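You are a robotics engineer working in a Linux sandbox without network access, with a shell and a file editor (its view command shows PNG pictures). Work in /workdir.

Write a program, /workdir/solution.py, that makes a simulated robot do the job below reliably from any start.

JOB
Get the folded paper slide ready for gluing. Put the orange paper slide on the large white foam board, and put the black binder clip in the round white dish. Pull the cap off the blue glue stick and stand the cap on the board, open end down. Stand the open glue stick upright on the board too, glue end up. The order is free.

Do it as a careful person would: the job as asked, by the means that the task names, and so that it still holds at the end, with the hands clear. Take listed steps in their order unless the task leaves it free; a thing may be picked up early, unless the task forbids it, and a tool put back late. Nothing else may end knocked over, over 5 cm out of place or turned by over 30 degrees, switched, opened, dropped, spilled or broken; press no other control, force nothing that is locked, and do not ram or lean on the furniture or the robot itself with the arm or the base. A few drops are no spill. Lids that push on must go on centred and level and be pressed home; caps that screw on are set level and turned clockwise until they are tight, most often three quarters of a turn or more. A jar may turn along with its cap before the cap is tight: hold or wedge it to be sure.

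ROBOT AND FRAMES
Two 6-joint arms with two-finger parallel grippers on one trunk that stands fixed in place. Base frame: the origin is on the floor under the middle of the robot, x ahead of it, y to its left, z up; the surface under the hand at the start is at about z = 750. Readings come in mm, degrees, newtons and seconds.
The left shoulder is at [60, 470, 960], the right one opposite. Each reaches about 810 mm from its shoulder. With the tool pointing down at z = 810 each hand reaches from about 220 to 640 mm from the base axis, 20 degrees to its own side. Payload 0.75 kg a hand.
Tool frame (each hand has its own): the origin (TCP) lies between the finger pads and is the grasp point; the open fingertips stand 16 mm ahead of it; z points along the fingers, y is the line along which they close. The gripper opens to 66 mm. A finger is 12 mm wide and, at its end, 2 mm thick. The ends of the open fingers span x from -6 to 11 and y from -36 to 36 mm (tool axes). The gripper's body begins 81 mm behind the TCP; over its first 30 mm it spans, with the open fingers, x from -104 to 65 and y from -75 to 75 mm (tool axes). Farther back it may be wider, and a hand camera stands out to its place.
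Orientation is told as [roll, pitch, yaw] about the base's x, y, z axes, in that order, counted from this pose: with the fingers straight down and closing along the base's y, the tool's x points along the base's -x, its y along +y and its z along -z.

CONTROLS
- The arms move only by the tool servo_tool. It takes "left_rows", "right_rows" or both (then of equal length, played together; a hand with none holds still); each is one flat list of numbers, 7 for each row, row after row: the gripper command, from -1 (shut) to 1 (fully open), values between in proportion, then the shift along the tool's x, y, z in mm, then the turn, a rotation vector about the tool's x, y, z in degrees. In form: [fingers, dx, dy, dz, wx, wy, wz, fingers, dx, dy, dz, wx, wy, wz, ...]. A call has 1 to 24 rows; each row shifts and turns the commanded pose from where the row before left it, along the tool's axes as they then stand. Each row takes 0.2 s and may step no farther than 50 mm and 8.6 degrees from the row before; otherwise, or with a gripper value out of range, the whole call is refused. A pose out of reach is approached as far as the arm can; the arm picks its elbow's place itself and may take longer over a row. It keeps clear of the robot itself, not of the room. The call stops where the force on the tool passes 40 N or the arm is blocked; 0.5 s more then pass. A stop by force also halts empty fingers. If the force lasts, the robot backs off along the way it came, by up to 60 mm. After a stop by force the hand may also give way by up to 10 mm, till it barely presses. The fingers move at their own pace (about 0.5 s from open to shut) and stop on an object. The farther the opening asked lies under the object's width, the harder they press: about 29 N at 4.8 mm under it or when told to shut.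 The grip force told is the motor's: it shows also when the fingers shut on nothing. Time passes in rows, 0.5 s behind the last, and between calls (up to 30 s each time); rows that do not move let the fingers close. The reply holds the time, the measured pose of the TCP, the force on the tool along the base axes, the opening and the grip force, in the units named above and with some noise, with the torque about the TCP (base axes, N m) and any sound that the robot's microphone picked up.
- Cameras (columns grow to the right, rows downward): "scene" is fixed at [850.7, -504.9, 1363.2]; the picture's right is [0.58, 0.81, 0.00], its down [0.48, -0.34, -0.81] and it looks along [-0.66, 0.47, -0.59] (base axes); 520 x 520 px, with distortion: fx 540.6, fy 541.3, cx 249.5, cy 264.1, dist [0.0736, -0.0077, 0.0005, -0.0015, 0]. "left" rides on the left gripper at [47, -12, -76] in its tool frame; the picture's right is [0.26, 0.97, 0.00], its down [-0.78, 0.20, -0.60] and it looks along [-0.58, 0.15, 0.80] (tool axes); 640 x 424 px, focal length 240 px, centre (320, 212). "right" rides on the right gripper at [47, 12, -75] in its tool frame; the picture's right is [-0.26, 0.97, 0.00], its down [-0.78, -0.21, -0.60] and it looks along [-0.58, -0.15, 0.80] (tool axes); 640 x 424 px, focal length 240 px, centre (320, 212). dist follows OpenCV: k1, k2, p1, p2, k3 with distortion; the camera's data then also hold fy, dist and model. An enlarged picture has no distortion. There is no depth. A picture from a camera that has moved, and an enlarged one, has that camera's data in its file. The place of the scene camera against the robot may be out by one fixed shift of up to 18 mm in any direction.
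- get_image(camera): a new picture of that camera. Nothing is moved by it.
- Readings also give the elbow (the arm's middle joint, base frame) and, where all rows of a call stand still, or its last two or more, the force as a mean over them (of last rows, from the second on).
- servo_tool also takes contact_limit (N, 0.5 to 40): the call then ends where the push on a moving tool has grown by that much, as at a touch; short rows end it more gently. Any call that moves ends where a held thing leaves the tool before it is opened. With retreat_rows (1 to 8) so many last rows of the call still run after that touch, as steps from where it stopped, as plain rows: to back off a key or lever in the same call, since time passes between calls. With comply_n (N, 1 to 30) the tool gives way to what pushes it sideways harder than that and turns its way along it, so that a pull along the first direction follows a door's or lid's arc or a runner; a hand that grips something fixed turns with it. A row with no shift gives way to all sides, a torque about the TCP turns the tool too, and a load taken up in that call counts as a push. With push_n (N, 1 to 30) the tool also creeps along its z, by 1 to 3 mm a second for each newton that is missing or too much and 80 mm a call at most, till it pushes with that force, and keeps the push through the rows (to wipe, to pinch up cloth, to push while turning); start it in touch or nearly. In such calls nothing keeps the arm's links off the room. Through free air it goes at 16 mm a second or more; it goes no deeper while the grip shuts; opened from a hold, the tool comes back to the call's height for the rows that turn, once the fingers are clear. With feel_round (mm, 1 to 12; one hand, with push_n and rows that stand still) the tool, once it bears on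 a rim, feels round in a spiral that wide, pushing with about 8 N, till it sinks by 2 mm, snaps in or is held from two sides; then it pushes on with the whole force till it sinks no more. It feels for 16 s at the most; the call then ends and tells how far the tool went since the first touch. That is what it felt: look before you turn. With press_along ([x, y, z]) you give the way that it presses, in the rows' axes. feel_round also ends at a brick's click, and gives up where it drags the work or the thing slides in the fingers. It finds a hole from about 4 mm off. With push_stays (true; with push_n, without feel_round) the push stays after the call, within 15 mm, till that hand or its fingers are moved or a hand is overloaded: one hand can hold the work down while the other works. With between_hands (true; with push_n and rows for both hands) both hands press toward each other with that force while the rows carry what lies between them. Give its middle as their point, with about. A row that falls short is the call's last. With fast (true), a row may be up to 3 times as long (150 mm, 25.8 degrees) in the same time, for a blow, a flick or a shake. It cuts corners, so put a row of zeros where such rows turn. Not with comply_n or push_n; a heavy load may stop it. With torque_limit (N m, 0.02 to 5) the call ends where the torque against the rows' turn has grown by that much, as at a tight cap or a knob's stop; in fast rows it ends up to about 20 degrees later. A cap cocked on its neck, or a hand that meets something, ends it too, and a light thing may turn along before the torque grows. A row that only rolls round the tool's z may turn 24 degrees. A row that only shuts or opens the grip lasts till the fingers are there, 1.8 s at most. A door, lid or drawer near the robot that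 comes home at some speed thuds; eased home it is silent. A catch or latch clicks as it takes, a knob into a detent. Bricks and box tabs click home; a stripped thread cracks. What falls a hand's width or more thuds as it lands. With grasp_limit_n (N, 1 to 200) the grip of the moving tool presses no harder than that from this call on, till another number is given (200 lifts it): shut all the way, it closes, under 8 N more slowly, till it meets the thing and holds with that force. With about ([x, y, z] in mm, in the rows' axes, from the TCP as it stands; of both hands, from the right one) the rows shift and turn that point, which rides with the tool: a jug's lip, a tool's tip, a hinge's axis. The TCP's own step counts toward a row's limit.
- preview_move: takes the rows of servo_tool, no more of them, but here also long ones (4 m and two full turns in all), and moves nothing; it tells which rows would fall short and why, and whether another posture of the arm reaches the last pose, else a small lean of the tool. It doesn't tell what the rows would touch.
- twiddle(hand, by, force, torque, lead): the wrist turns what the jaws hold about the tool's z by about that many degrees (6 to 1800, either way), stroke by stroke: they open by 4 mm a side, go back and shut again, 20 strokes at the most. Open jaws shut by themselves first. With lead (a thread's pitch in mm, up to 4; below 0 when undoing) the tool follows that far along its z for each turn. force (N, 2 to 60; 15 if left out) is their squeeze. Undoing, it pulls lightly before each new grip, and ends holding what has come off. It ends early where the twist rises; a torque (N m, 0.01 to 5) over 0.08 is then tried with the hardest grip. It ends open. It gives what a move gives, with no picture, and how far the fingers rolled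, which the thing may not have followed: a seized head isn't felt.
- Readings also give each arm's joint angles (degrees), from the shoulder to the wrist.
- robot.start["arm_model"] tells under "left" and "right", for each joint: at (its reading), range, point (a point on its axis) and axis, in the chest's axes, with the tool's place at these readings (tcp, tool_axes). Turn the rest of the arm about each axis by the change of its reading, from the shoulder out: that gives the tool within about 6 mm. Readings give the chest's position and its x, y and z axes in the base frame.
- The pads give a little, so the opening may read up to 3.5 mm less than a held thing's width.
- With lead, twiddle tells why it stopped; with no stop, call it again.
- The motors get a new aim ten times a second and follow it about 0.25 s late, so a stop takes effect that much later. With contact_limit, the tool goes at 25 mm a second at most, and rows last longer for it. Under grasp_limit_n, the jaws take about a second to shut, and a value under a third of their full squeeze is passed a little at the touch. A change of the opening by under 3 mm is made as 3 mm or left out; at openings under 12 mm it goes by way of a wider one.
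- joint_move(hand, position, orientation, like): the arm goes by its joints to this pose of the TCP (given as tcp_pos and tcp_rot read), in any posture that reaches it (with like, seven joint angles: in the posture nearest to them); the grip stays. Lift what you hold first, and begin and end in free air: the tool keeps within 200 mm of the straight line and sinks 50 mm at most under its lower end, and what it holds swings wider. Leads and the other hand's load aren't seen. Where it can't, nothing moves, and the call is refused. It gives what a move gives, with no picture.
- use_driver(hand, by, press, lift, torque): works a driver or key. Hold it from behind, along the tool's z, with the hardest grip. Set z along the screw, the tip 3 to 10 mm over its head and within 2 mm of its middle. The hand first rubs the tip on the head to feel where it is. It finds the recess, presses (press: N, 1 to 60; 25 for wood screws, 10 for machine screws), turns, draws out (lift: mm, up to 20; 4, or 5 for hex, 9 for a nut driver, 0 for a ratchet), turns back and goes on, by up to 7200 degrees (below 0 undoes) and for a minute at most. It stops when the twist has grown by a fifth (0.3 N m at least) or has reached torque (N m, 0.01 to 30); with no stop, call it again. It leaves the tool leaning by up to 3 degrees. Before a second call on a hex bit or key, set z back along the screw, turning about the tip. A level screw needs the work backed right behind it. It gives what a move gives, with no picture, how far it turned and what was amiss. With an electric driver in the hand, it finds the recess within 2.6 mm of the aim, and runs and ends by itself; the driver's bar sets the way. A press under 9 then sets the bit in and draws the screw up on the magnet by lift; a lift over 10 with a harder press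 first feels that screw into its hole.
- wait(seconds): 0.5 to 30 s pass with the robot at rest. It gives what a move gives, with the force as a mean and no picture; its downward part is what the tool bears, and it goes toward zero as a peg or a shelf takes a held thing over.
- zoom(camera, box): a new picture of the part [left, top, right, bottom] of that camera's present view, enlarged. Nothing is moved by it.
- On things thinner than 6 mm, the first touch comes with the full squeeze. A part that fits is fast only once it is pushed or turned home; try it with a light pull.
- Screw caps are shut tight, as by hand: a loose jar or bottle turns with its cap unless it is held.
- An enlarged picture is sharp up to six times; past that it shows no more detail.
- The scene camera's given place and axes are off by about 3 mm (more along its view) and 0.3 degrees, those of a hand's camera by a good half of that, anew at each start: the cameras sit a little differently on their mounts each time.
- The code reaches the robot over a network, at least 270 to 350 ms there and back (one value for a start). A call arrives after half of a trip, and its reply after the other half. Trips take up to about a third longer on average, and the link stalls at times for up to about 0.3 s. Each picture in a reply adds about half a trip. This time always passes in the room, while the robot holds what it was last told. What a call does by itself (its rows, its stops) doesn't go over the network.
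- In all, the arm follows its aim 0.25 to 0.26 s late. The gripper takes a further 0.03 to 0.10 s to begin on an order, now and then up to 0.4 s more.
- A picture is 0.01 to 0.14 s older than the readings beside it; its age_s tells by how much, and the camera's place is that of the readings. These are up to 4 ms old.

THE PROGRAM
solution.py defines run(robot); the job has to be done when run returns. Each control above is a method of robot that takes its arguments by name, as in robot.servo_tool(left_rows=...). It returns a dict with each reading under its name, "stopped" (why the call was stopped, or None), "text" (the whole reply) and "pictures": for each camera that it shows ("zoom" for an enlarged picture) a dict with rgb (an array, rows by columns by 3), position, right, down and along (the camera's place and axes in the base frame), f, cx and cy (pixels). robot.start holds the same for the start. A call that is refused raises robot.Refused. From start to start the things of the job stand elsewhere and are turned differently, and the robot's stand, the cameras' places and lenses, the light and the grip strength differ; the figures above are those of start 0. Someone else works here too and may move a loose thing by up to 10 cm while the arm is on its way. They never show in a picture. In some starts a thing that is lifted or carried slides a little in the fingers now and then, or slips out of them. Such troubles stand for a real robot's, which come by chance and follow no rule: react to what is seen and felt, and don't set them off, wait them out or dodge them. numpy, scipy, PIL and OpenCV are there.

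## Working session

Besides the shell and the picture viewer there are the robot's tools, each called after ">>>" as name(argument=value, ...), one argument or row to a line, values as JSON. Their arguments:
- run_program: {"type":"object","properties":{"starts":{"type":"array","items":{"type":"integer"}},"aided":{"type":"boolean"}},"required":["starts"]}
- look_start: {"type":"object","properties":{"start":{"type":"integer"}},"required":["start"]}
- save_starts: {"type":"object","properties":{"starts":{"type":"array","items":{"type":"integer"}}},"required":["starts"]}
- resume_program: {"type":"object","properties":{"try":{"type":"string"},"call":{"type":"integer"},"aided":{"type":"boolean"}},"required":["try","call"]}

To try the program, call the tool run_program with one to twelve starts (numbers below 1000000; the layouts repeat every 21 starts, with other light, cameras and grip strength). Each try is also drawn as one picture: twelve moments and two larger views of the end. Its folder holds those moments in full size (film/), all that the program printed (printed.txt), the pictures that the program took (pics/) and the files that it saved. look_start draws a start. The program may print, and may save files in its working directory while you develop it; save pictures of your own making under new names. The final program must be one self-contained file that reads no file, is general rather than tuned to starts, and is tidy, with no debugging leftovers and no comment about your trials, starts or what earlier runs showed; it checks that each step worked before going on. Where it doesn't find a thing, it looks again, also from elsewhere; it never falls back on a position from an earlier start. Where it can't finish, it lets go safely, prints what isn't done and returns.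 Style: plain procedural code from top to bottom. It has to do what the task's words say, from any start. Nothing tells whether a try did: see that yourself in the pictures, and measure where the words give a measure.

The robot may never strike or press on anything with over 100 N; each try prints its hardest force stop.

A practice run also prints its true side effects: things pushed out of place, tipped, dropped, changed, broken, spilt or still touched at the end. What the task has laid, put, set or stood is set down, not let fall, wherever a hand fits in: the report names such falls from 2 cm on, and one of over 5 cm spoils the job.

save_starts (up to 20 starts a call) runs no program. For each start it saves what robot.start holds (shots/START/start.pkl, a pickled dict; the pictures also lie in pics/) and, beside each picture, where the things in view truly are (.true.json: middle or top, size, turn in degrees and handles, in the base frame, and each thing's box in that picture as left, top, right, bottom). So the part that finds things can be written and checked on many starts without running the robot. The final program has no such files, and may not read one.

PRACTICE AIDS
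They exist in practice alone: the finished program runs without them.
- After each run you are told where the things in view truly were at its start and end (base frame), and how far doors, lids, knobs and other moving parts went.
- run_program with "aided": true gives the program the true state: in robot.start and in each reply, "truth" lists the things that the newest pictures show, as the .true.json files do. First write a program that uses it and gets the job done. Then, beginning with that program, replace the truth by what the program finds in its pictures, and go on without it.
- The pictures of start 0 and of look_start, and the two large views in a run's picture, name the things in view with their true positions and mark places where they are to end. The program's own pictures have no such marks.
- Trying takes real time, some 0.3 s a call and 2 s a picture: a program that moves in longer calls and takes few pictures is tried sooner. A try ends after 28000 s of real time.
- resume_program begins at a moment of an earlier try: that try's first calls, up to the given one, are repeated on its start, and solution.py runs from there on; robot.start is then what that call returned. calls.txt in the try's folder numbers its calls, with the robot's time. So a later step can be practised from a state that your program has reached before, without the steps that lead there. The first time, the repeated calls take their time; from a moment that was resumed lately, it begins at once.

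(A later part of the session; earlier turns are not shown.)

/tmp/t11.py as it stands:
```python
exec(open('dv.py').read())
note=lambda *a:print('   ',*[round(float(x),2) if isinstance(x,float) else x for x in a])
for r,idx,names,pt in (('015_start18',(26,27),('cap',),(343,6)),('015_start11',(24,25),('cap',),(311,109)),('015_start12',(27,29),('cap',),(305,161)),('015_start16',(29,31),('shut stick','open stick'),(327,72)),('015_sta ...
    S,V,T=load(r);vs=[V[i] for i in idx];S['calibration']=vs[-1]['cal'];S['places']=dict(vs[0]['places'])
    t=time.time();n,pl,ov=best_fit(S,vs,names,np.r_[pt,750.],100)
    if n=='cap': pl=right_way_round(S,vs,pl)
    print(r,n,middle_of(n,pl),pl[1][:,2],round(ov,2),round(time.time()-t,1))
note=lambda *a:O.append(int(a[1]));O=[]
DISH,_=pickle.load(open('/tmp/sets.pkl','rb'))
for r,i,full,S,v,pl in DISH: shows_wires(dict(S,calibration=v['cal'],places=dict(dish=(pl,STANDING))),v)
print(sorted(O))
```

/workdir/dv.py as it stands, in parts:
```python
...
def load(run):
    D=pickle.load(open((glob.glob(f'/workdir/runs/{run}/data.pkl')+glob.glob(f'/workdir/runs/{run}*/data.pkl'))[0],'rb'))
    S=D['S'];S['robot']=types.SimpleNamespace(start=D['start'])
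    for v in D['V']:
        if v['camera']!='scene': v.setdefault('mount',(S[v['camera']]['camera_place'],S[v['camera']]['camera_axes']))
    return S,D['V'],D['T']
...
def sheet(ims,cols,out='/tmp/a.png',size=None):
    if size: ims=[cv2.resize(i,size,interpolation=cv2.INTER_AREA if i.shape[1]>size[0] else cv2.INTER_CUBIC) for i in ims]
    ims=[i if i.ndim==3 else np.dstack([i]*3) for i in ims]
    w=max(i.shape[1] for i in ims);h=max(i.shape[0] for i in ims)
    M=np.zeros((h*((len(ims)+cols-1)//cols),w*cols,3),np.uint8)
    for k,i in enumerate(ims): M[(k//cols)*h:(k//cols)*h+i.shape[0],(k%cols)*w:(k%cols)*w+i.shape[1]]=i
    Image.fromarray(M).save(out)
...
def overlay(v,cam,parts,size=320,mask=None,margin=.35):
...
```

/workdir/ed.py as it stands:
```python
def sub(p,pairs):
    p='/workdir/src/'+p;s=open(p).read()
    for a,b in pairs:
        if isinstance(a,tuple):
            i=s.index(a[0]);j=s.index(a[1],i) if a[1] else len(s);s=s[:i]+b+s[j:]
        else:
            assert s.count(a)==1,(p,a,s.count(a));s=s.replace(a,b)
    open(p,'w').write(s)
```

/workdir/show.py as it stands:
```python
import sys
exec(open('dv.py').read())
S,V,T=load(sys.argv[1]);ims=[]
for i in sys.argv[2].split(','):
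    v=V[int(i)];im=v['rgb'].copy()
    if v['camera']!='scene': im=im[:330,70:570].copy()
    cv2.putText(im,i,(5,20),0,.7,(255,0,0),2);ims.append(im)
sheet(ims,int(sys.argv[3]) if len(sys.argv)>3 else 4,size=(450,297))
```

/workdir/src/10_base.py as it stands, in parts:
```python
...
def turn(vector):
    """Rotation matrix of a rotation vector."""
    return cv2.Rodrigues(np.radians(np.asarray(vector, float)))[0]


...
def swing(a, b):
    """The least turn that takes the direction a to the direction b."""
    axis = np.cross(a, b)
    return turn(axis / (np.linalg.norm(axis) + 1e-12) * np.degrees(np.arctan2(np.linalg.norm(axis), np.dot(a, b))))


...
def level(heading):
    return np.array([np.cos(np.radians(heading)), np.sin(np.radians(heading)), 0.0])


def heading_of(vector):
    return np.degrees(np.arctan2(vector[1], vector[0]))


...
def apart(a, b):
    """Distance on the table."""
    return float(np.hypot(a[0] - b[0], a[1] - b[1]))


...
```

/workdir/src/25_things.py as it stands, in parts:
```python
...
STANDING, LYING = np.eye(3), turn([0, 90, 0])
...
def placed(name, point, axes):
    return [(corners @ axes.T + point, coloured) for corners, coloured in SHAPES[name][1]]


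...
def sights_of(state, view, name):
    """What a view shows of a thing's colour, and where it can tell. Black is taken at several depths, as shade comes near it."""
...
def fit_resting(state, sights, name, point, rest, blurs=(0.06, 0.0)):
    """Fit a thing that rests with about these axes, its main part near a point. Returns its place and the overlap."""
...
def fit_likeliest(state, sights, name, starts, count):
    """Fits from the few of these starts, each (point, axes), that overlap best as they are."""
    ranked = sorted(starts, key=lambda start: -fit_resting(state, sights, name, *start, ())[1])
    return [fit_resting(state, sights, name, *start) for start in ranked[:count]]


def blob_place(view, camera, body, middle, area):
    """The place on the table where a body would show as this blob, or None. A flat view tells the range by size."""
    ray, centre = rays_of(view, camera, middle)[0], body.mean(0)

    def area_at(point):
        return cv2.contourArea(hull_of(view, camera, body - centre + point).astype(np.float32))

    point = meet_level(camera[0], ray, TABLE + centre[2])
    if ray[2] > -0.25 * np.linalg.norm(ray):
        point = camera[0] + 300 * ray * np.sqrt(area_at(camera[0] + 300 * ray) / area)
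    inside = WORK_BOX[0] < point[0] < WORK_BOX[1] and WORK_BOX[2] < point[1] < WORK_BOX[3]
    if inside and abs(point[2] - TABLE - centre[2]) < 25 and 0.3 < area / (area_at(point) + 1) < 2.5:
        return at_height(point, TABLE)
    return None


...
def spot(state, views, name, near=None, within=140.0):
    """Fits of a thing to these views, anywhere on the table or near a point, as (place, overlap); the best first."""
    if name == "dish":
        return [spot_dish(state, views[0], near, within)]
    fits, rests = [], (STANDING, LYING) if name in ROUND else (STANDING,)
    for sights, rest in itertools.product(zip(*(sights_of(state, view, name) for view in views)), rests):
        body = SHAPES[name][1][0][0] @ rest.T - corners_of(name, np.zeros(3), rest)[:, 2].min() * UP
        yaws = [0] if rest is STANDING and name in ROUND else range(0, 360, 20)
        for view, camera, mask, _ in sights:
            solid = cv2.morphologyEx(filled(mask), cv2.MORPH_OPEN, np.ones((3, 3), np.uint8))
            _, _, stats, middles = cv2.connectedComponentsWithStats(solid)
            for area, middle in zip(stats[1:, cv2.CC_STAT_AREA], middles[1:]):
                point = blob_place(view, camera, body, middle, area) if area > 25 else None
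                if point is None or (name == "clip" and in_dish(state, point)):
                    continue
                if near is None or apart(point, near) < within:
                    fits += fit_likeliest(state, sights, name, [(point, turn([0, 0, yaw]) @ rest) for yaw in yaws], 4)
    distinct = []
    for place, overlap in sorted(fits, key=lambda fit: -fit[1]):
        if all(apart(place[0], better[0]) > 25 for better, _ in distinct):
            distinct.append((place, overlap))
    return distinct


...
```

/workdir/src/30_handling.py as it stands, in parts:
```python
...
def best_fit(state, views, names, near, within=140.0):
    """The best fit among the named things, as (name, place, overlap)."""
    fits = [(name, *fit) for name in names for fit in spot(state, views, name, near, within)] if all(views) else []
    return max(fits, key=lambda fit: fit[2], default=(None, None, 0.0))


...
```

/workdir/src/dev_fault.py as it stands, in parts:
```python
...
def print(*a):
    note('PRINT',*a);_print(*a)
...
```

>>> run_program(
  starts=[11,12,15,16,17,18],
  aided=true,
)

```text
start 11: the program ran to its end; ended at 572 s after 309 calls; force stops 0; side effects: none; picture: runs/016_start11/film.png
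truly, at the start (base frame, mm): paper slide middle [506.0, 63.0, 761.0], its own corners [[450.0, 108.0, 758.0], [435.0, 73.0, 758.0], [544.0, 32.0, 750.0], [555.0, 57.0, 750.0]], 75% lying open; foam base board top [320.0, 200.0, 755.0], turned -90.0 degrees; binder clip middle [474.0, -1.0, 758.0], turned -136.0 degrees; ramekin middle [424.0, -115.0, 773.0], turned 48.0 degrees; glue stick middle [380.0, -30.0, 791.0], turned -90.0 degrees; glue stick cap middle [380.0, -30.0, 822.0], turned -90.0 degrees; blue glue stick knob middle [380.0, -30.0, 756.0], turned to -0.0 degrees (shut 0.0, open 720.0); black binder clip upper wire middle [469.0, -6.0, 766.0], turned to -0.0 degrees (shut 0.0, open 160.0); black binder clip lower wire middle [465.0, -9.0, 751.0], turned to -0.0 degrees (shut 0.0, open 160.0); black binder clip jaw middle [475.0, 0.0, 758.0], turned to -0.0 degrees (shut 0.0, open 38.0); foam base board middle [320.0, 200.0, 752.0], turned -90.0 degrees; paper swim ring middle [543.0, -102.0, 750.0], its own corners [[532.0, -91.0, 750.0], [532.0, -113.0, 750.0], [554.0, -113.0, 750.0], [554.0, -91.0, 750.0]], 100% lying open; paper air bed middle [546.0, -98.0, 750.0], its own corners [[530.0, -93.0, 750.0], [536.0, -112.0, 750.0], [566.0, -101.0, 750.0], [560.0, -83.0, 750.0]], 100% lying open; paper parasol middle [612.0, -126.0, 774.0], turned -75.0 degrees; wooden parasol stand middle [500.0, -345.0, 763.0], turned -90.0 degrees; paper swim ring middle [430.0, -385.0, 750.0], its own corners [[419.0, -374.0, 750.0], [419.0, -396.0, 750.0], [441.0, -396.0, 750.0], [441.0, -374.0, 750.0]], 100% lying open
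truly, at the end (base frame, mm): paper slide middle [331.0, 247.0, 766.0], its own corners [[272.0, 288.0, 763.0], [259.0, 252.0, 763.0], [370.0, 218.0, 755.0], [380.0, 245.0, 755.0]], 73% lying open; foam base board top [321.0, 196.0, 755.0], turned -90.0 degrees; binder clip middle [428.0, -111.0, 766.0], turned -127.0 degrees; ramekin middle [424.0, -115.0, 773.0], turned 48.0 degrees; glue stick middle [323.0, 119.0, 796.0], turned -90.0 degrees; paper swim ring middle [430.0, -385.0, 750.0], its own corners [[419.0, -374.0, 750.0], [419.0, -396.0, 750.0], [441.0, -396.0, 750.0], [441.0, -374.0, 750.0]], 100% lying open; paper swim ring middle [435.0, -315.0, 750.0], its own corners [[424.0, -304.0, 750.0], [424.0, -326.0, 750.0], [446.0, -326.0, 750.0], [446.0, -304.0, 750.0]], 100% lying open; wooden parasol stand middle [500.0, -345.0, 763.0], turned -90.0 degrees; craft paper sheet middle [512.0, 485.0, 750.0], its own corners [[411.0, 564.0, 750.0], [403.0, 417.0, 750.0], [613.0, 406.0, 750.0], [621.0, 553.0, 750.0]], 100% lying open; foam base board middle [321.0, 196.0, 752.0], turned -90.0 degrees; glue stick cap middle [321.0, 168.0, 766.0], turned -113.0 degrees; blue glue stick glue middle [323.0, 119.0, 805.0], slid to 0.0 (shut 0.0, open 8.0); hot glue rod middle [647.0, -502.0, 868.0], slid to 0.0 (shut 0.0, open 45.0); blue glue stick knob middle [323.0, 119.0, 761.0], turned to 0.5 degrees (shut 0.0, open 720.0); glue gun switch middle [653.0, -541.0, 889.0], slid to 0.0 (shut 0.0, open 8.0); craft paper sheet middle [515.0, 655.0, 750.0], its own corners [[408.0, 725.0, 751.0], [413.0, 577.0, 750.0], [623.0, 585.0, 750.0], [617.0, 733.0, 750.0]], 100% lying open
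truly, parts that move: blue glue stick knob turns from 0 (shut) to 720 (open) degrees: -0 at the start, -0 to 0.5 on the way, 0.5 at the end; black binder clip upper wire turns from 0 (shut) to 160 (open) degrees: -0 at the start, -0 to -0 on the way, -0 at the end; black binder clip lower wire turns from 0 (shut) to 160 (open) degrees: -0 at the start, -0 to 0.1 on the way, -0 at the end; black binder clip jaw turns from 0 (shut) to 38 (open) degrees: -0 at the start, -0 to -0 on the way, -0 at the end; hot glue rod slides from 0 (shut) to 45 (open) mm: 0 at the start, 0 to 0 on the way, 0 at the end; glue gun switch slides from 0 (shut) to 8 (open) mm: 0 at the start, 0 to 0 on the way, 0 at the end; glue gun trigger slides from 0 (shut) to 10 (open) mm: -0 at the start, -0 to -0 on the way, -0 at the end; blue glue stick glue slides from 0 (shut) to 8 (open) mm: 0 at the start, 0 to 0 on the way, 0 at the end
layout 11 ['drop cap']
the cap has slipped out
all done

start 12: the program ran to its end; ended at 895 s after 456 calls; force stops 0; side effects: glue stick/cap tipped; picture: runs/016_start12/film.png
truly, at the start (base frame, mm): paper slide middle [506.0, 13.0, 761.0], its own corners [[450.0, 58.0, 758.0], [435.0, 23.0, 758.0], [544.0, -18.0, 750.0], [555.0, 7.0, 750.0]], 75% lying open; foam base board top [320.0, 150.0, 755.0], turned -90.0 degrees; binder clip middle [495.0, -145.0, 758.0], turned 0.0 degrees; ramekin middle [291.0, -285.0, 773.0], turned -91.0 degrees; glue stick middle [380.0, -80.0, 791.0], turned -90.0 degrees; glue stick cap middle [380.0, -80.0, 822.0], turned -90.0 degrees; foam base board middle [320.0, 150.0, 752.0], turned -90.0 degrees; blue glue stick knob middle [380.0, -80.0, 756.0], turned to -0.0 degrees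 (shut 0.0, open 720.0); black binder clip upper wire middle [502.0, -145.0, 766.0], turned to -0.0 degrees (shut 0.0, open 160.0); black binder clip jaw middle [493.0, -145.0, 758.0], turned to -0.0 degrees (shut 0.0, open 38.0); black binder clip lower wire middle [507.0, -145.0, 751.0], turned to -0.0 degrees (shut 0.0, open 160.0); paper swim ring middle [543.0, -152.0, 750.0], its own corners [[532.0, -141.0, 750.0], [532.0, -163.0, 750.0], [554.0, -163.0, 750.0], [554.0, -141.0, 750.0]], 100% lying open; paper air bed middle [546.0, -148.0, 750.0], its own corners [[530.0, -143.0, 750.0], [536.0, -162.0, 750.0], [566.0, -151.0, 750.0], [560.0, -133.0, 750.0]], 100% lying open; paper swim ring middle [435.0, -365.0, 750.0], its own corners [[424.0, -354.0, 750.0], [424.0, -376.0, 750.0], [446.0, -376.0, 750.0], [446.0, -354.0, 750.0]], 100% lying open; paper pool middle [618.0, 235.0, 767.0], turned -80.0 degrees; paper parasol middle [612.0, -176.0, 774.0], turned -75.0 degrees
truly, at the end (base frame, mm): paper slide middle [328.0, 201.0, 766.0], its own corners [[270.0, 243.0, 763.0], [256.0, 207.0, 763.0], [367.0, 171.0, 755.0], [377.0, 198.0, 755.0]], 74% lying open; foam base board top [320.0, 150.0, 755.0], turned -90.0 degrees; binder clip middle [294.0, -287.0, 766.0], turned -1.0 degrees; ramekin middle [291.0, -286.0, 773.0], turned -92.0 degrees; glue stick middle [326.0, 68.0, 796.0], turned -69.0 degrees; black binder clip upper wire middle [300.0, -287.0, 774.0], turned to -0.0 degrees (shut 0.0, open 160.0); black binder clip jaw middle [291.0, -287.0, 766.0], turned to -0.0 degrees (shut 0.0, open 38.0); black binder clip lower wire middle [305.0, -287.0, 759.0], turned to -0.0 degrees (shut 0.0, open 160.0); paper swim ring middle [430.0, -435.0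, 750.0], its own corners [[419.0, -424.0, 750.0], [419.0, -446.0, 750.0], [441.0, -446.0, 750.0], [441.0, -424.0, 750.0]], 100% lying open; paper swim ring middle [435.0, -365.0, 750.0], its own corners [[424.0, -354.0, 750.0], [424.0, -376.0, 750.0], [446.0, -376.0, 750.0], [446.0, -354.0, 750.0]], 100% lying open; wooden parasol stand middle [500.0, -395.0, 763.0], turned -90.0 degrees; craft paper sheet middle [512.0, 435.0, 750.0], its own corners [[411.0, 514.0, 750.0], [403.0, 367.0, 750.0], [613.0, 356.0, 750.0], [621.0, 503.0, 750.0]], 100% lying open; foam base board middle [320.0, 150.0, 752.0], turned -90.0 degrees; craft paper sheet middle [515.0, 605.0, 750.0], its own corners [[408.0, 675.0, 751.0], [413.0, 527.0, 750.0], [623.0, 535.0, 750.0], [617.0, 683.0, 750.0]], 100% lying open; glue stick cap middle [322.0, 119.0, 766.0], turned -91.0 degrees; hot glue rod middle [647.0, -552.0, 868.0], slid to 0.0 (shut 0.0, open 45.0)
truly, parts that move: blue glue stick knob turns from 0 (shut) to 720 (open) degrees: -0 at the start, -0 to -0 on the way, -0 at the end; black binder clip upper wire turns from 0 (shut) to 160 (open) degrees: -0 at the start, -0 to -0 on the way, -0 at the end; black binder clip jaw turns from 0 (shut) to 38 (open) degrees: -0 at the start, -0 to -0 on the way, -0 at the end; black binder clip lower wire turns from 0 (shut) to 160 (open) degrees: -0 at the start, -0 to 0.1 on the way, -0 at the end; hot glue rod slides from 0 (shut) to 45 (open) mm: 0 at the start, 0 to 0 on the way, 0 at the end; glue gun switch slides from 0 (shut) to 8 (open) mm: 0 at the start, 0 to 0 on the way, 0 at the end; blue glue stick glue slides from 0 (shut) to 8 (open) mm: -0 at the start, -0 to -0 on the way, -0 at the end
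layout 12 ['drop cap', 'invert']
the cap has slipped out
there is no way to carry the cap
there is no way to carry the cap
there is no way to carry the cap
there is no way to carry the cap
there is no way to carry the cap
there is no way to carry the cap
there is no way to carry the cap
not done: standing the cap on the board

start 15: the program ran to its end; ended at 531 s after 295 calls; force stops 0; side effects: none; picture: runs/016_start15/film.png
truly, at the start (base frame, mm): paper slide middle [506.0, 63.0, 761.0], its own corners [[450.0, 108.0, 758.0], [435.0, 73.0, 758.0], [544.0, 32.0, 750.0], [555.0, 57.0, 750.0]], 75% lying open; foam base board top [320.0, 200.0, 755.0], turned -90.0 degrees; binder clip middle [493.0, -17.0, 758.0], turned 22.0 degrees; ramekin middle [373.0, -176.0, 773.0], turned 69.0 degrees; glue stick middle [380.0, -30.0, 791.0], turned -90.0 degrees; glue stick cap middle [380.0, -30.0, 822.0], turned -90.0 degrees; blue glue stick knob middle [380.0, -30.0, 756.0], turned to -0.0 degrees (shut 0.0, open 720.0); foam base board middle [320.0, 200.0, 752.0], turned -90.0 degrees; black binder clip upper wire middle [499.0, -15.0, 766.0], turned to -0.0 degrees (shut 0.0, open 160.0); black binder clip jaw middle [491.0, -18.0, 758.0], turned to -0.0 degrees (shut 0.0, open 38.0); paper swim ring middle [435.0, -315.0, 750.0], its own corners [[424.0, -304.0, 750.0], [424.0, -326.0, 750.0], [446.0, -326.0, 750.0], [446.0, -304.0, 750.0]], 100% lying open; black binder clip lower wire middle [504.0, -12.0, 751.0], turned to -0.0 degrees (shut 0.0, open 160.0); paper swim ring middle [543.0, -102.0, 750.0], its own corners [[532.0, -91.0, 750.0], [532.0, -113.0, 750.0], [554.0, -113.0, 750.0], [554.0, -91.0, 750.0]],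 100% lying open; paper air bed middle [546.0, -98.0, 750.0], its own corners [[530.0, -93.0, 750.0], [536.0, -112.0, 750.0], [566.0, -101.0, 750.0], [560.0, -83.0, 750.0]], 100% lying open; wooden parasol stand middle [500.0, -345.0, 763.0], turned -90.0 degrees; paper swim ring middle [430.0, -385.0, 750.0], its own corners [[419.0, -374.0, 750.0], [419.0, -396.0, 750.0], [441.0, -396.0, 750.0], [441.0, -374.0, 750.0]], 100% lying open
truly, at the end (base frame, mm): paper slide middle [327.0, 251.0, 766.0], its own corners [[269.0, 292.0, 763.0], [256.0, 256.0, 763.0], [367.0, 223.0, 755.0], [376.0, 249.0, 755.0]], 74% lying open; foam base board top [320.0, 200.0, 755.0], turned -90.0 degrees; binder clip middle [369.0, -176.0, 766.0], turned 22.0 degrees; ramekin middle [373.0, -176.0, 773.0], turned 69.0 degrees; glue stick middle [319.0, 123.0, 796.0], turned -89.0 degrees; paper swim ring middle [430.0, -385.0, 750.0], its own corners [[419.0, -374.0, 750.0], [419.0, -396.0, 750.0], [441.0, -396.0, 750.0], [441.0, -374.0, 750.0]], 100% lying open; paper swim ring middle [435.0, -315.0, 750.0], its own corners [[424.0, -304.0, 750.0], [424.0, -326.0, 750.0], [446.0, -326.0, 750.0], [446.0, -304.0, 750.0]], 100% lying open; wooden parasol stand middle [500.0, -345.0, 763.0], turned -90.0 degrees; foam base board middle [320.0, 200.0, 752.0], turned -90.0 degrees; craft paper sheet middle [512.0, 485.0, 750.0], its own corners [[411.0, 564.0, 750.0], [403.0, 417.0, 750.0], [613.0, 406.0, 750.0], [621.0, 553.0, 750.0]], 100% lying open; black binder clip upper wire middle [375.0, -174.0, 774.0], turned to -0.0 degrees (shut 0.0, open 160.0); black binder clip jaw middle [367.0, -177.0, 766.0], turned to -0.0 degrees (shut 0.0, open 38.0); glue stick cap middle [319.0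, 175.0, 766.0], turned -96.0 degrees; black binder clip lower wire middle [380.0, -172.0, 759.0], turned to -0.0 degrees (shut 0.0, open 160.0); blue glue stick glue middle [319.0, 123.0, 805.0], slid to 0.0 (shut 0.0, open 8.0); hot glue rod middle [647.0, -502.0, 868.0], slid to 0.0 (shut 0.0, open 45.0)
truly, parts that move: blue glue stick knob turns from 0 (shut) to 720 (open) degrees: -0 at the start, -0 to 0.4 on the way, 0.4 at the end; black binder clip upper wire turns from 0 (shut) to 160 (open) degrees: -0 at the start, -0 to -0 on the way, -0 at the end; black binder clip jaw turns from 0 (shut) to 38 (open) degrees: -0 at the start, -0 to -0 on the way, -0 at the end; black binder clip lower wire turns from 0 (shut) to 160 (open) degrees: -0 at the start, -0 to 0.1 on the way, -0 at the end; hot glue rod slides from 0 (shut) to 45 (open) mm: 0 at the start, 0 to 0 on the way, 0 at the end; glue gun switch slides from 0 (shut) to 8 (open) mm: 0 at the start, 0 to 0 on the way, 0 at the end; glue gun trigger slides from 0 (shut) to 10 (open) mm: -0 at the start, -0 to -0 on the way, -0 at the end; blue glue stick glue slides from 0 (shut) to 8 (open) mm: 0 at the start, 0 to 0 on the way, 0 at the end
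layout 15 ['topple shut stick']
the shut stick has slipped out
all done

start 16: the program ran to its end; ended at 1109 s after 550 calls; force stops 0; side effects: glue stick tipped; glue stick was let fall 3 cm into its place; picture: runs/016_start16/film.png
truly, at the start (base frame, mm): paper slide middle [506.0, 13.0, 761.0], its own corners [[450.0, 58.0, 758.0], [435.0, 23.0, 758.0], [544.0, -18.0, 750.0], [555.0, 7.0, 750.0]], 75% lying open; foam base board top [320.0, 150.0, 755.0], turned -90.0 degrees; binder clip middle [496.0, -61.0, 758.0], turned 68.0 degrees; ramekin middle [257.0, -283.0, 773.0], turned 39.0 degrees; glue stick middle [380.0, -80.0, 791.0], turned -90.0 degrees; foam base board middle [320.0, 150.0, 752.0], turned -90.0 degrees; glue stick cap middle [380.0, -80.0, 822.0], turned -90.0 degrees; blue glue stick knob middle [380.0, -80.0, 756.0], turned to -0.0 degrees (shut 0.0, open 720.0); paper pool middle [618.0, 235.0, 767.0], turned -80.0 degrees; black binder clip upper wire middle [498.0, -55.0, 766.0], turned to -0.0 degrees (shut 0.0, open 160.0); black binder clip lower wire middle [501.0, -50.0, 751.0], turned to -0.0 degrees (shut 0.0, open 160.0); black binder clip jaw middle [495.0, -63.0, 758.0], turned to -0.0 degrees (shut 0.0, open 38.0); craft paper sheet middle [512.0, 435.0, 750.0], its own corners [[411.0, 514.0, 750.0], [403.0, 367.0, 750.0], [613.0, 356.0, 750.0], [621.0, 503.0, 750.0]], 100% lying open; paper swim ring middle [543.0, -152.0, 750.0], its own corners [[532.0, -141.0, 750.0], [532.0, -163.0, 750.0], [554.0, -163.0, 750.0], [554.0, -141.0, 750.0]], 100% lying open; paper air bed middle [546.0, -148.0, 750.0], its own corners [[530.0, -143.0, 750.0], [536.0, -162.0, 750.0], [566.0,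 -151.0, 750.0], [560.0, -133.0, 750.0]], 100% lying open; paper swim ring middle [435.0, -365.0, 750.0], its own corners [[424.0, -354.0, 750.0], [424.0, -376.0, 750.0], [446.0, -376.0, 750.0], [446.0, -354.0, 750.0]], 100% lying open
truly, at the end (base frame, mm): paper slide middle [338.0, 197.0, 765.0], its own corners [[277.0, 235.0, 763.0], [266.0, 198.0, 763.0], [379.0, 170.0, 755.0], [387.0, 197.0, 755.0]], 74% lying open; foam base board top [326.0, 150.0, 755.0], turned -90.0 degrees; ramekin middle [257.0, -283.0, 773.0], turned 39.0 degrees; glue stick middle [332.0, 52.0, 765.0], turned 16.0 degrees; black binder clip upper wire middle [262.0, -273.0, 774.0], turned to 0.0 degrees (shut 0.0, open 160.0); black binder clip jaw middle [258.0, -281.0, 766.0], turned to -0.0 degrees (shut 0.0, open 38.0); paper swim ring middle [430.0, -435.0, 750.0], its own corners [[419.0, -424.0, 750.0], [419.0, -446.0, 750.0], [441.0, -446.0, 750.0], [441.0, -424.0, 750.0]], 100% lying open; black binder clip lower wire middle [264.0, -268.0, 759.0], turned to -0.0 degrees (shut 0.0, open 160.0); paper swim ring middle [435.0, -365.0, 750.0], its own corners [[424.0, -354.0, 750.0], [424.0, -376.0, 750.0], [446.0, -376.0, 750.0], [446.0, -354.0, 750.0]], 100% lying open; wooden parasol stand middle [500.0, -395.0, 763.0], turned -90.0 degrees; craft paper sheet middle [512.0, 435.0, 750.0], its own corners [[411.0, 514.0, 750.0], [403.0, 367.0, 750.0], [613.0, 356.0, 750.0], [621.0, 503.0, 750.0]], 100% lying open; foam base board middle [326.0, 150.0, 752.0], turned -90.0 degrees; craft paper sheet middle [515.0, 605.0, 750.0], its own corners [[408.0, 675.0, 751.0], [413.0, 527.0, 750.0], [623.0, 535.0, 750.0], [617.0, 683.0, 750.0]], 100% lying open; glue stick cap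 middle [326.0, 125.0, 766.0], turned -77.0 degrees; hot glue rod middle [647.0, -552.0, 868.0], slid to 0.0 (shut 0.0, open 45.0); glue gun switch middle [653.0, -591.0, 889.0], slid to 0.0 (shut 0.0, open 8.0)
truly, parts that move: blue glue stick knob turns from 0 (shut) to 720 (open) degrees: -0 at the start, -0 to 0.1 on the way, 0 at the end; black binder clip upper wire turns from 0 (shut) to 160 (open) degrees: -0 at the start, -0 to -0 on the way, 0 at the end; black binder clip lower wire turns from 0 (shut) to 160 (open) degrees: -0 at the start, -0 to 0.1 on the way, -0 at the end; black binder clip jaw turns from 0 (shut) to 38 (open) degrees: -0 at the start, -0 to -0 on the way, -0 at the end; hot glue rod slides from 0 (shut) to 45 (open) mm: 0 at the start, 0 to 0 on the way, 0 at the end; glue gun switch slides from 0 (shut) to 8 (open) mm: 0 at the start, 0 to 0 on the way, 0 at the end; blue glue stick glue slides from 0 (shut) to 8 (open) mm: -0 at the start, -0 to -0 on the way, 0 at the end
layout 16 ['topple open']
the open stick has slipped out
the open stick is not to be found
the open stick is not to be found
the open stick is not to be found
the open stick is not to be found
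the open stick is not to be found
the open stick is not to be found
not done: standing the open glue stick on the board

start 17: the program ran to its end; ended at 557 s after 326 calls; force stops 0; side effects: none; picture: runs/016_start17/film.png
truly, at the start (base frame, mm): paper slide middle [556.0, 63.0, 761.0], its own corners [[500.0, 108.0, 758.0], [485.0, 73.0, 758.0], [594.0, 32.0, 750.0], [605.0, 57.0, 750.0]], 75% lying open; foam base board top [370.0, 200.0, 755.0], turned -90.0 degrees; binder clip middle [553.0, -127.0, 758.0], turned 106.0 degrees; ramekin middle [390.0, -112.0, 773.0], turned -110.0 degrees; glue stick middle [430.0, -30.0, 791.0], turned -90.0 degrees; glue stick cap middle [430.0, -30.0, 822.0], turned -90.0 degrees; blue glue stick knob middle [430.0, -30.0, 756.0], turned to -0.0 degrees (shut 0.0, open 720.0); black binder clip upper wire middle [551.0, -121.0, 766.0], turned to -0.0 degrees (shut 0.0, open 160.0); black binder clip jaw middle [554.0, -129.0, 758.0], turned to -0.0 degrees (shut 0.0, open 38.0); paper swim ring middle [485.0, -315.0, 750.0], its own corners [[474.0, -304.0, 750.0], [474.0, -326.0, 750.0], [496.0, -326.0, 750.0], [496.0, -304.0, 750.0]], 100% lying open; black binder clip lower wire middle [550.0, -115.0, 751.0], turned to -0.0 degrees (shut 0.0, open 160.0); paper swim ring middle [593.0, -102.0, 750.0], its own corners [[582.0, -91.0, 750.0], [582.0, -113.0, 750.0], [604.0, -113.0, 750.0], [604.0, -91.0, 750.0]], 100% lying open; paper air bed middle [596.0, -98.0, 750.0], its own corners [[580.0, -93.0, 750.0], [586.0, -112.0, 750.0], [616.0, -101.0, 750.0], [610.0, -83.0, 750.0]], 100% lying open; wooden parasol stand middle [550.0, -345.0, 763.0], turned -90.0 degrees; paper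 swim ring middle [480.0, -385.0, 750.0], its own corners [[469.0, -374.0, 750.0], [469.0, -396.0, 750.0], [491.0, -396.0, 750.0], [491.0, -374.0, 750.0]], 100% lying open; foam base board middle [370.0, 200.0, 752.0], turned -90.0 degrees
truly, at the end (base frame, mm): paper slide middle [377.0, 251.0, 765.0], its own corners [[314.0, 286.0, 763.0], [305.0, 248.0, 763.0], [419.0, 226.0, 755.0], [426.0, 253.0, 755.0]], 75% lying open; foam base board top [367.0, 201.0, 755.0], turned -90.0 degrees; binder clip middle [394.0, -116.0, 766.0], turned 106.0 degrees; ramekin middle [390.0, -112.0, 773.0], turned -110.0 degrees; glue stick middle [369.0, 122.0, 796.0], turned -88.0 degrees; paper swim ring middle [480.0, -385.0, 750.0], its own corners [[469.0, -374.0, 750.0], [469.0, -396.0, 750.0], [491.0, -396.0, 750.0], [491.0, -374.0, 750.0]], 100% lying open; paper swim ring middle [485.0, -315.0, 750.0], its own corners [[474.0, -304.0, 750.0], [474.0, -326.0, 750.0], [496.0, -326.0, 750.0], [496.0, -304.0, 750.0]], 100% lying open; foam base board middle [367.0, 201.0, 752.0], turned -90.0 degrees; glue stick cap middle [368.0, 175.0, 766.0], turned -84.0 degrees; wooden parasol stand middle [550.0, -345.0, 763.0], turned -90.0 degrees; craft paper sheet middle [562.0, 485.0, 750.0], its own corners [[461.0, 564.0, 750.0], [453.0, 417.0, 750.0], [663.0, 406.0, 750.0], [671.0, 553.0, 750.0]], 100% lying open; blue glue stick glue middle [369.0, 122.0, 805.0], slid to -0.0 (shut 0.0, open 8.0); blue glue stick knob middle [369.0, 122.0, 761.0], turned to 0.0 degrees (shut 0.0, open 720.0); black binder clip upper wire middle [392.0, -110.0, 774.0], turned to -0.0 degrees (shut 0.0, open 160.0); craft paper sheet middle [565.0, 655.0, 750.0], its own corners [[458.0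, 725.0, 751.0], [463.0, 577.0, 750.0], [673.0, 585.0, 750.0], [667.0, 733.0, 750.0]], 100% lying open; hot glue rod middle [697.0, -502.0, 868.0], slid to 0.0 (shut 0.0, open 45.0)
truly, parts that move: blue glue stick knob turns from 0 (shut) to 720 (open) degrees: -0 at the start, -0 to -0 on the way, 0 at the end; black binder clip upper wire turns from 0 (shut) to 160 (open) degrees: -0 at the start, -0 to -0 on the way, -0 at the end; black binder clip jaw turns from 0 (shut) to 38 (open) degrees: -0 at the start, -0 to -0 on the way, -0 at the end; black binder clip lower wire turns from 0 (shut) to 160 (open) degrees: -0 at the start, -0 to 0.1 on the way, -0 at the end; hot glue rod slides from 0 (shut) to 45 (open) mm: 0 at the start, 0 to 0 on the way, 0 at the end; glue gun switch slides from 0 (shut) to 8 (open) mm: 0 at the start, 0 to 0 on the way, 0 at the end; blue glue stick glue slides from 0 (shut) to 8 (open) mm: -0 at the start, -0 to -0 on the way, -0 at the end; desk lamp switch turns from -12 (shut) to 12 (open) degrees: 12 at the start, 12 to 12 on the way, 12 at the end
layout 17 ['drop slide', 'board slide']
the slide has slipped out
all done

start 18: the program ran to its end; ended at 649 s after 339 calls; force stops 0; side effects: none; picture: runs/016_start18/film.png
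truly, at the start (base frame, mm): paper slide middle [506.0, 63.0, 761.0], its own corners [[450.0, 108.0, 758.0], [435.0, 73.0, 758.0], [544.0, 32.0, 750.0], [555.0, 57.0, 750.0]], 75% lying open; foam base board top [320.0, 200.0, 755.0], turned -90.0 degrees; binder clip middle [539.0, 0.0, 758.0], turned 22.0 degrees; ramekin middle [382.0, -182.0, 773.0], turned -102.0 degrees; glue stick middle [380.0, -30.0, 791.0], turned -90.0 degrees; glue stick cap middle [380.0, -30.0, 822.0], turned -90.0 degrees; foam base board middle [320.0, 200.0, 752.0], turned -90.0 degrees; blue glue stick knob middle [380.0, -30.0, 756.0], turned to -0.0 degrees (shut 0.0, open 720.0); paper swim ring middle [435.0, -315.0, 750.0], its own corners [[424.0, -304.0, 750.0], [424.0, -326.0, 750.0], [446.0, -326.0, 750.0], [446.0, -304.0, 750.0]], 100% lying open; paper swim ring middle [543.0, -102.0, 750.0], its own corners [[532.0, -91.0, 750.0], [532.0, -113.0, 750.0], [554.0, -113.0, 750.0], [554.0, -91.0, 750.0]], 100% lying open; paper air bed middle [546.0, -98.0, 750.0], its own corners [[530.0, -93.0, 750.0], [536.0, -112.0, 750.0], [566.0, -101.0, 750.0], [560.0, -83.0, 750.0]], 100% lying open; black binder clip upper wire middle [545.0, 2.0, 766.0], turned to -0.0 degrees (shut 0.0, open 160.0); black binder clip jaw middle [537.0, -1.0, 758.0], turned to -0.0 degrees (shut 0.0, open 38.0); wooden parasol stand middle [500.0, -345.0, 763.0], turned -90.0 degrees; paper swim ring middle [430.0, -385.0, 750.0], its own corners [[419.0, -374.0, 750.0], [419.0, -396.0, 750.0], [441.0, -396.0, 750.0], [441.0, -374.0, 750.0]], 100% lying open; black binder clip lower wire middle [550.0, 4.0, 751.0], turned to -0.0 degrees (shut 0.0, open 160.0)
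truly, at the end (base frame, mm): paper slide middle [329.0, 249.0, 766.0], its own corners [[270.0, 289.0, 763.0], [257.0, 253.0, 763.0], [369.0, 220.0, 755.0], [378.0, 247.0, 755.0]], 74% lying open; foam base board top [320.0, 200.0, 755.0], turned -90.0 degrees; binder clip middle [381.0, -186.0, 766.0], turned 20.0 degrees; ramekin middle [382.0, -182.0, 773.0], turned -102.0 degrees; glue stick middle [323.0, 119.0, 796.0], turned -90.0 degrees; paper swim ring middle [430.0, -385.0, 750.0], its own corners [[419.0, -374.0, 750.0], [419.0, -396.0, 750.0], [441.0, -396.0, 750.0], [441.0, -374.0, 750.0]], 100% lying open; paper swim ring middle [435.0, -315.0, 750.0], its own corners [[424.0, -304.0, 750.0], [424.0, -326.0, 750.0], [446.0, -326.0, 750.0], [446.0, -304.0, 750.0]], 100% lying open; wooden parasol stand middle [500.0, -345.0, 763.0], turned -90.0 degrees; foam base board middle [320.0, 200.0, 752.0], turned -90.0 degrees; craft paper sheet middle [512.0, 485.0, 750.0], its own corners [[411.0, 564.0, 750.0], [403.0, 417.0, 750.0], [613.0, 406.0, 750.0], [621.0, 553.0, 750.0]], 100% lying open; black binder clip upper wire middle [387.0, -183.0, 774.0], turned to -0.0 degrees (shut 0.0, open 160.0); black binder clip jaw middle [379.0, -186.0, 766.0], turned to -0.0 degrees (shut 0.0, open 38.0); glue stick cap middle [321.0, 170.0, 766.0], turned -130.0 degrees; blue glue stick glue middle [323.0, 119.0, 805.0], slid to -0.0 (shut 0.0, open 8.0); hot glue rod middle [647.0, -502.0, 868.0], slid to 0.0 (shut 0.0, open 45.0); blue glue stick knob middle [323.0, 119.0, 761.0], turned to -0.0 degrees (shut 0.0, open 720.0)
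truly, parts that move: blue glue stick knob turns from 0 (shut) to 720 (open) degrees: -0 at the start, -0 to 0.1 on the way, -0 at the end; black binder clip upper wire turns from 0 (shut) to 160 (open) degrees: -0 at the start, -0 to -0 on the way, -0 at the end; black binder clip jaw turns from 0 (shut) to 38 (open) degrees: -0 at the start, -0 to -0 on the way, -0 at the end; black binder clip lower wire turns from 0 (shut) to 160 (open) degrees: -0 at the start, -0 to 0.1 on the way, -0 at the end; hot glue rod slides from 0 (shut) to 45 (open) mm: 0 at the start, 0 to 0 on the way, 0 at the end; glue gun switch slides from 0 (shut) to 8 (open) mm: 0 at the start, 0 to 0 on the way, 0 at the end; glue gun trigger slides from 0 (shut) to 10 (open) mm: -0 at the start, -0 to -0 on the way, -0 at the end; blue glue stick glue slides from 0 (shut) to 8 (open) mm: 0 at the start, 0 to 0 on the way, -0 at the end
layout 18 ['topple cap']
the cap has slipped out
all done
```

```bash
cd /workdir; f(){ cut -c1-200| sed 's/paper slide[^;]*;//;s/ramekin[^;]*;//;s/binder clip[^;]*;//' | grep -v "('board',)"; }; grep -A52 "FAULT drop cap" runs/016_start12/log.txt | f | tail -42; echo; grep -A400 "FAULT topple open" runs/016_start16/log.txt | f | grep "stick" | grep -v TRUTH| head -24; grep -h " both " runs/016*/log.txt | awk '{print $4,$5~/stick/?$5:"",$(NF-1),$NF}' | sort | awk '{k=$1" "$2" "($(NF-1)~/up/?$(NF-1):""); a[k]=a[k]" "$NF} END{for(k in a)print k,a[k]}' | cut -c1-200 | head -30
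```

```text
236 v30 ('cap',) [323.9  91.7 750. ] cap [313.7 132.5 755. ] y0 up1.0 0.88
240 v31 ('cap',) [313.7 132.5 766.5] cap [313.6 132.4 755. ] y0 up1.0 0.85
248 v32 both cap [316.5 119.7 765.5] y102 up0.0 0.88
248 v32 hollow 23 0.77 1.00
248 v32 FAULT invert
248 v32 plan cap left [312.2 140.3 773.1] [ 0.12 -0.56 -0.82] goals_for
258 v33 left 110.00 cap [316.8 119.7 765.5] y102 up0.0 0.89
261 v34 left 45.00 cap [316.8 119.8 765.5] y102 up0.0 0.89
267 v34 gripped 19.40 [-0.2 -1.9 -0.9]
267 v34 carry cap [321.2 120.5 750. ] y0 up1.0 [ 0.16 -0.8  -0.57]
270 v35 held cap [-0.52 -0.   -0.67] [-0.   1.1 -0. ] 0.98
281 v36 held cap [-0.09 -0.   -0.25] [-0.   0.7 -0. ] 0.65
281 v36 bare 0.00
283 v37 held cap [-0.06 -0.   -0.24] [-0.    0.72 -0.  ] 0.73
287 v37 down [ 0.  -0.5  1. ]
287 v38 held cap [0.5 0.  1.9] [ 0.  -5.3  0. ] 0.86
300 v39 TRUTH    glue stick [326  68 796] y-69.0 t0; glue stick cap [320 121 766] y-91.0 t
313 v41 ('cap',) [320.7 120.7 765.3] cap [321.3 119.7 755. ] y0 up1.0 0.92
322 v42 both cap [321.4 121.  755. ] y0 up1.0 0.87
322 v42 hollow 23 0.58 1.00
322 v42 hollow 23 0.78 1.00
322 v42 plan cap left [320.1 125.7 775. ] [ 0.21 -0.79 -0.57] goals_for
337 v43 unmatched
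337 v43 left 110.00 cap [321.2 121.3 778. ] y-90 up-1.0 0.90
340 v44 unmatched
340 v44 left 45.00 cap [320.8 121.7 778. ] y-90 up-1.0 0.92
346 v44 gripped 19.40 [ 0.65 -0.88  0.25]
346 v44 PRINT there is no way to carry the cap
359 v45 TRUTH    glue stick [326  68 796] y-69.0 t0; glue stick cap [320 120 766] y-91.0 t
373 v47 ('cap',) [321.4 120.9 766.8] cap [321.6 119.  755. ] y0 up1.0 0.92
381 v48 both cap [321.6 120.4 755. ] y0 up1.0 0.88
381 v48 hollow 23 0.59 1.00
381 v48 hollow 23 0.78 1.00
381 v48 plan cap left [320.4 125.  775. ] [ 0.21 -0.79 -0.57] goals_for
394 v49 unmatched
394 v49 left 110.00 cap [321.5 120.6 778. ] y-90 up-1.0 0.91
397 v50 unmatched
397 v50 left 45.00 cap [321.4 121.5 778. ] y-90 up-1.0 0.92
403 v50 gripped 19.40 [ 0.27 -0.44 -0.08]
403 v50 PRINT there is no way to carry the cap
416 v51 TRUTH    glue stick [326  68 796] y-69.0 t0; glue stick cap [321 120 766] y-91.0 t
430 v53 ('cap',) [321.6 121.  766.4] cap [322.  118.8 755. ] y0 up1.0 0.92

248 v33 ('open stick',) [330.6  76.3 816.5] open stick [330.2  76.  755. ] y0 up1.0 0.65
258 v34 both open stick [330.7  76.3 755. ] y0 up1.0 0.72
265 v35 left 110.00 open stick [330.2  76.6 755. ] y0 up1.0 0.74
268 v36 left 45.00 open stick [330.8  76.4 755. ] y0 up1.0 0.82
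283 v36 PRINT the open stick has slipped out
467 v68 ('open stick',) [329.3  79.6 750. ] open stick [374.9 -26.2 760. ] y114 up0.0 0.45
480 v70 ('open stick',) [357.6  -5.3 811.5] open stick [374.6 -13.6 760. ] y117 up0.0 0.60
490 v71 ('open stick',) [347.1  41.4 760. ] open stick [406.2  22.  760. ] y-175 up0.0 0.27
511 v73 ('open stick',) [340.6  38.  760. ] open stick [287.9  -2.5 760. ] y17 up0.0 0.29
514 v74 ('open stick',) [342.1  38.8 760. ] open stick [406.3  22.2 760. ] y-174 up0.0 0.28
558 v81 PRINT the open stick is not to be found
578 v85 ('open stick',) [357.8  -5.2 811.5] open stick [325.2  95.2 765. ] y-74 up0.0 0.81
589 v86 ('open stick',) [342.5  36.2 765. ] open stick [404.6  40.8 760. ] y-158 up0.0 0.29
609 v88 ('open stick',) [339.3  36.6 765. ] open stick [406.4  23.7 760. ] y-173 up0.0 0.28
613 v89 ('open stick',) [342.4  38.1 760. ] open stick [406.1  22.4 760. ] y-174 up0.0 0.29
616 v90 ('open stick',) [341.1  39.5 760. ] open stick [406.3  22.7 760. ] y-174 up0.0 0.28
659 v97 PRINT the open stick is not to be found
679 v101 ('open stick',) [357.8  -4.8 811.5] open stick [375.3 -13.  760. ] y117 up0.0 0.61
690 v102 ('open stick',) [347.7  42.  760. ] open stick [405.4  37.2 760. ] y-160 up0.0 0.29
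711 v104 ('open stick',) [340.8  38.7 760. ] open stick [406.3  23.6 760. ] y-174 up0.0 0.28
714 v105 ('open stick',) [342.7  38.3 760. ] open stick [405.1  38.1 760. ] y-158 up0.0 0.29
757 v112 PRINT the open stick is not to be found
787 v117 ('open stick',) [340.4  38.5 760. ] open stick [406.4  23.7 760. ] y-174 up0.0 0.29
790 v118 ('open stick',) [342.4  38.1 760. ] open stick [406.5  23.6 760. ] y-174 up0.0 0.28
open stick up1.0  0.64 0.71 0.72 0.72 0.72 0.74 0.76 0.78 0.78 0.81 0.81 0.82
cap up0.0 up0.0  0.77 0.87 0.87 0.88
shut stick up1.0  0.75 0.76 0.80 0.82 0.83 0.85 0.86 0.87 0.87 0.88 0.88 0.89 0.89
cap up1.0 up1.0  0.82 0.82 0.82 0.82 0.85 0.87 0.87 0.87 0.87 0.87 0.87 0.87 0.88 0.88 0.88 0.88 0.88 0.88 0.89
```

```bash
cd /workdir && python3 show.py 016_start16 68,70,71,73,85,86 3
```

```text
(no output)
```

View /tmp/a.png

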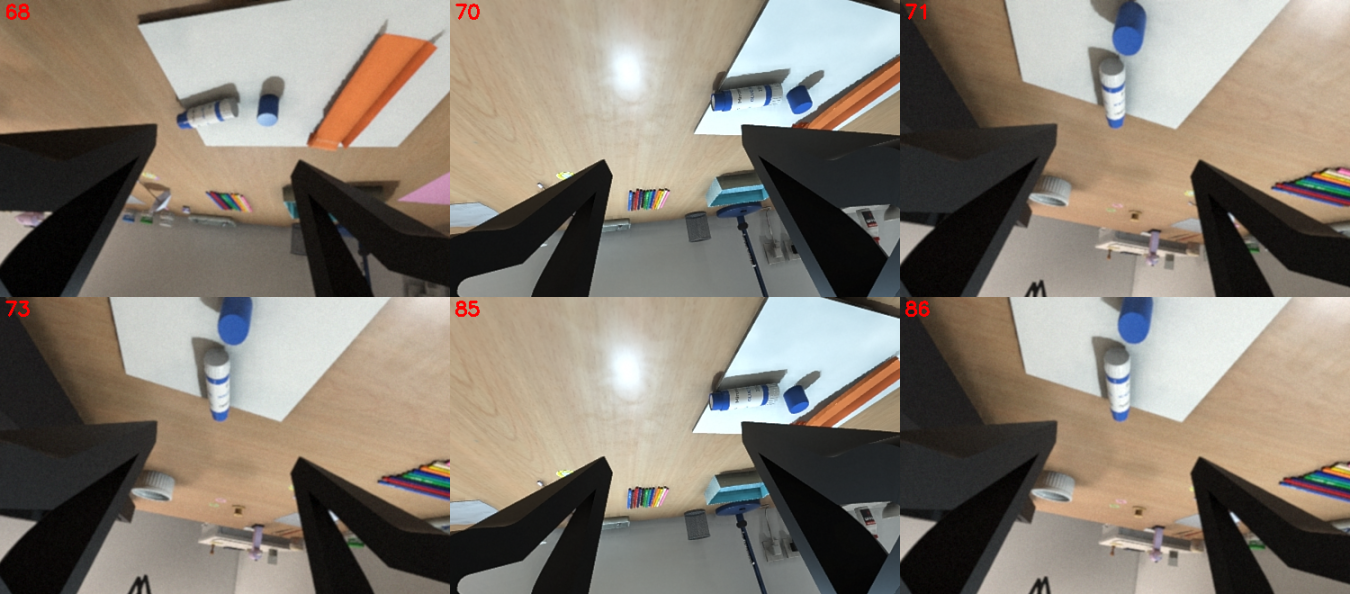

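```bash
cd /workdir && cat > /tmp/t13.py <<'EOF'
exec(open('dv.py').read())
note=lambda *a:None
S,V,T=load('016_start16');ims=[]
for i in (68,70,71,73,85,86):
    v=V[i];S['calibration']=v['cal'];S['places']=dict(v['places'])
    sight=sights_of(S,v,'open stick')[0]
    pl,ov=fit_resting(S,[sight],'open stick',np.array([341,36,750.]),turn([0,0,-74])@LYING)
    t=time.time();n,p2,o2=best_fit(S,[v],('open stick',),np.array([341,36,750.]))
    print(i,pl[0],round(ov,2),'|',p2[0],p2[1][:,2],round(o2,2),round(time.time()-t,1))
    ims.append(overlay(v,sight[1],placed('open stick',*pl),size=260,margin=.4,mask=sight[2]))
sheet(ims,6)
EOF
python3 /tmp/t13.py
```

```text
68 [324.9   93.83 765.  ] 0.7 | [374.85 -26.15 760.  ] [-0.4   0.92  0.  ] 0.45 0.3
70 [325.26  95.2  765.  ] 0.82 | [374.56 -13.57 760.  ] [-0.45  0.89  0.  ] 0.6 0.3
71 [324.71  93.8  765.  ] 0.74 | [406.24  21.96 760.  ] [-1.  -0.1  0. ] 0.27 0.2
73 [324.51  93.64 765.  ] 0.75 | [287.93  -2.51 760.  ] [0.96 0.29 0.  ] 0.29 0.2
85 [325.24  95.22 765.  ] 0.82 | [325.24  95.25 765.  ] [ 0.28 -0.96  0.  ] 0.81 0.3
86 [324.85  94.   765.  ] 0.77 | [404.6  40.8 760. ] [-0.93 -0.38  0.  ] 0.29 0.2
```

View /tmp/a.png

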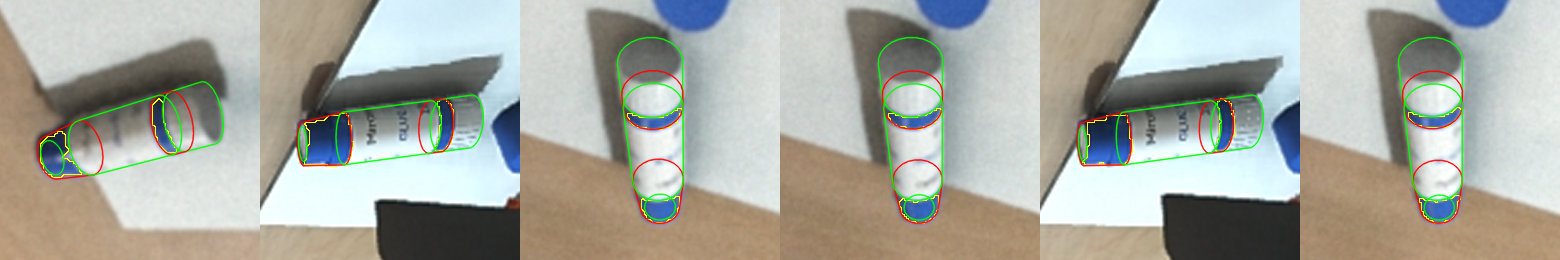

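```bash
cd /workdir && python3 - <<'EOF'
from ed import sub
sub('10_base.py',[('''    axis = np.cross(a, b)
    return turn(axis / (np.linalg.norm(axis) + 1e-12) * np.degrees''','''    axis = np.cross(a, b) + [1e-9, 0, 0]
    return turn(axis / np.linalg.norm(axis) * np.degrees''')])
sub('25_things.py',[
('''0.3 < area / (area_at(point) + 1) < 2.5:''','''0.15 < area / (area_at(point) + 1) < 2.5:'''),
('''                if near is None or apart(point, near) < within:
                    fits += fit_likeliest(state, sights, name, [(point, turn([0, 0, yaw]) @ rest) for yaw in yaws], 4)
''','''                if near is None or apart(point, near) < within:
                    points = [point + nearer * level(heading_of(camera[0] - point)) for nearer in (0, 7, 14)]
                    starts = [(point, turn([0, 0, yaw]) @ rest) for point in points for yaw in yaws]
                    fits += fit_likeliest(state, sights, name, starts, 1 + len(yaws) // 4)
'''),
])
EOF
python3 /tmp/t13.py; python3 /tmp/t11.py | grep -v hollow
```

```text
68 [324.9   93.83 765.  ] 0.7 | [324.9   93.83 765.  ] [ 0.3  -0.95  0.  ] 0.7 0.7
70 [325.26  95.2  765.  ] 0.82 | [325.21  95.2  765.  ] [ 0.27 -0.96  0.  ] 0.82 0.9
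71 [324.71  93.8  765.  ] 0.74 | [354.45 -34.49 760.  ] [-0.17  0.98  0.  ] 0.34 0.9
73 [324.51  93.64 765.  ] 0.75 | [324.48  93.65 765.  ] [ 0.28 -0.96  0.  ] 0.76 1.0
85 [325.24  95.22 765.  ] 0.82 | [325.24  95.25 765.  ] [ 0.28 -0.96  0.  ] 0.81 0.8
86 [324.85  94.   765.  ] 0.77 | [324.81  93.99 765.  ] [ 0.28 -0.96  0.  ] 0.77 0.9
015_start18 cap [343.6    5.95 760.5 ] [ 0.27 -0.96 -0.  ] 0.78 0.3
015_start11 cap [311.42 109.22 766.5 ] [0. 0. 1.] 0.63 0.4
015_start12 cap [305.14 160.19 765.5 ] [ 0.23 -0.97 -0.  ] 0.88 0.3
015_start16 open stick [326.77  72.64 816.5 ] [0. 0. 1.] 0.68 5.8
015_start16 open stick [339.34  30.45 765.  ] [ 0.23 -0.97  0.  ] 0.67 1.9
[0, 0, 0, 0, 0, 0, 0, 0, 0, 0, 0, 0, 0, 0, 0, 0, 0, 0, 0, 0, 0, 0, 0, 0, 0, 0, 0, 0, 0, 0, 2, 98, 146, 151, 164, 164, 167, 175, 194, 195, 202, 216, 223, 224, 229, 230, 239, 244, 256, 257, 265, 266, 267, 273, 277, 277, 286, 289, 290, 291, 292, 296, 299, 302]
```

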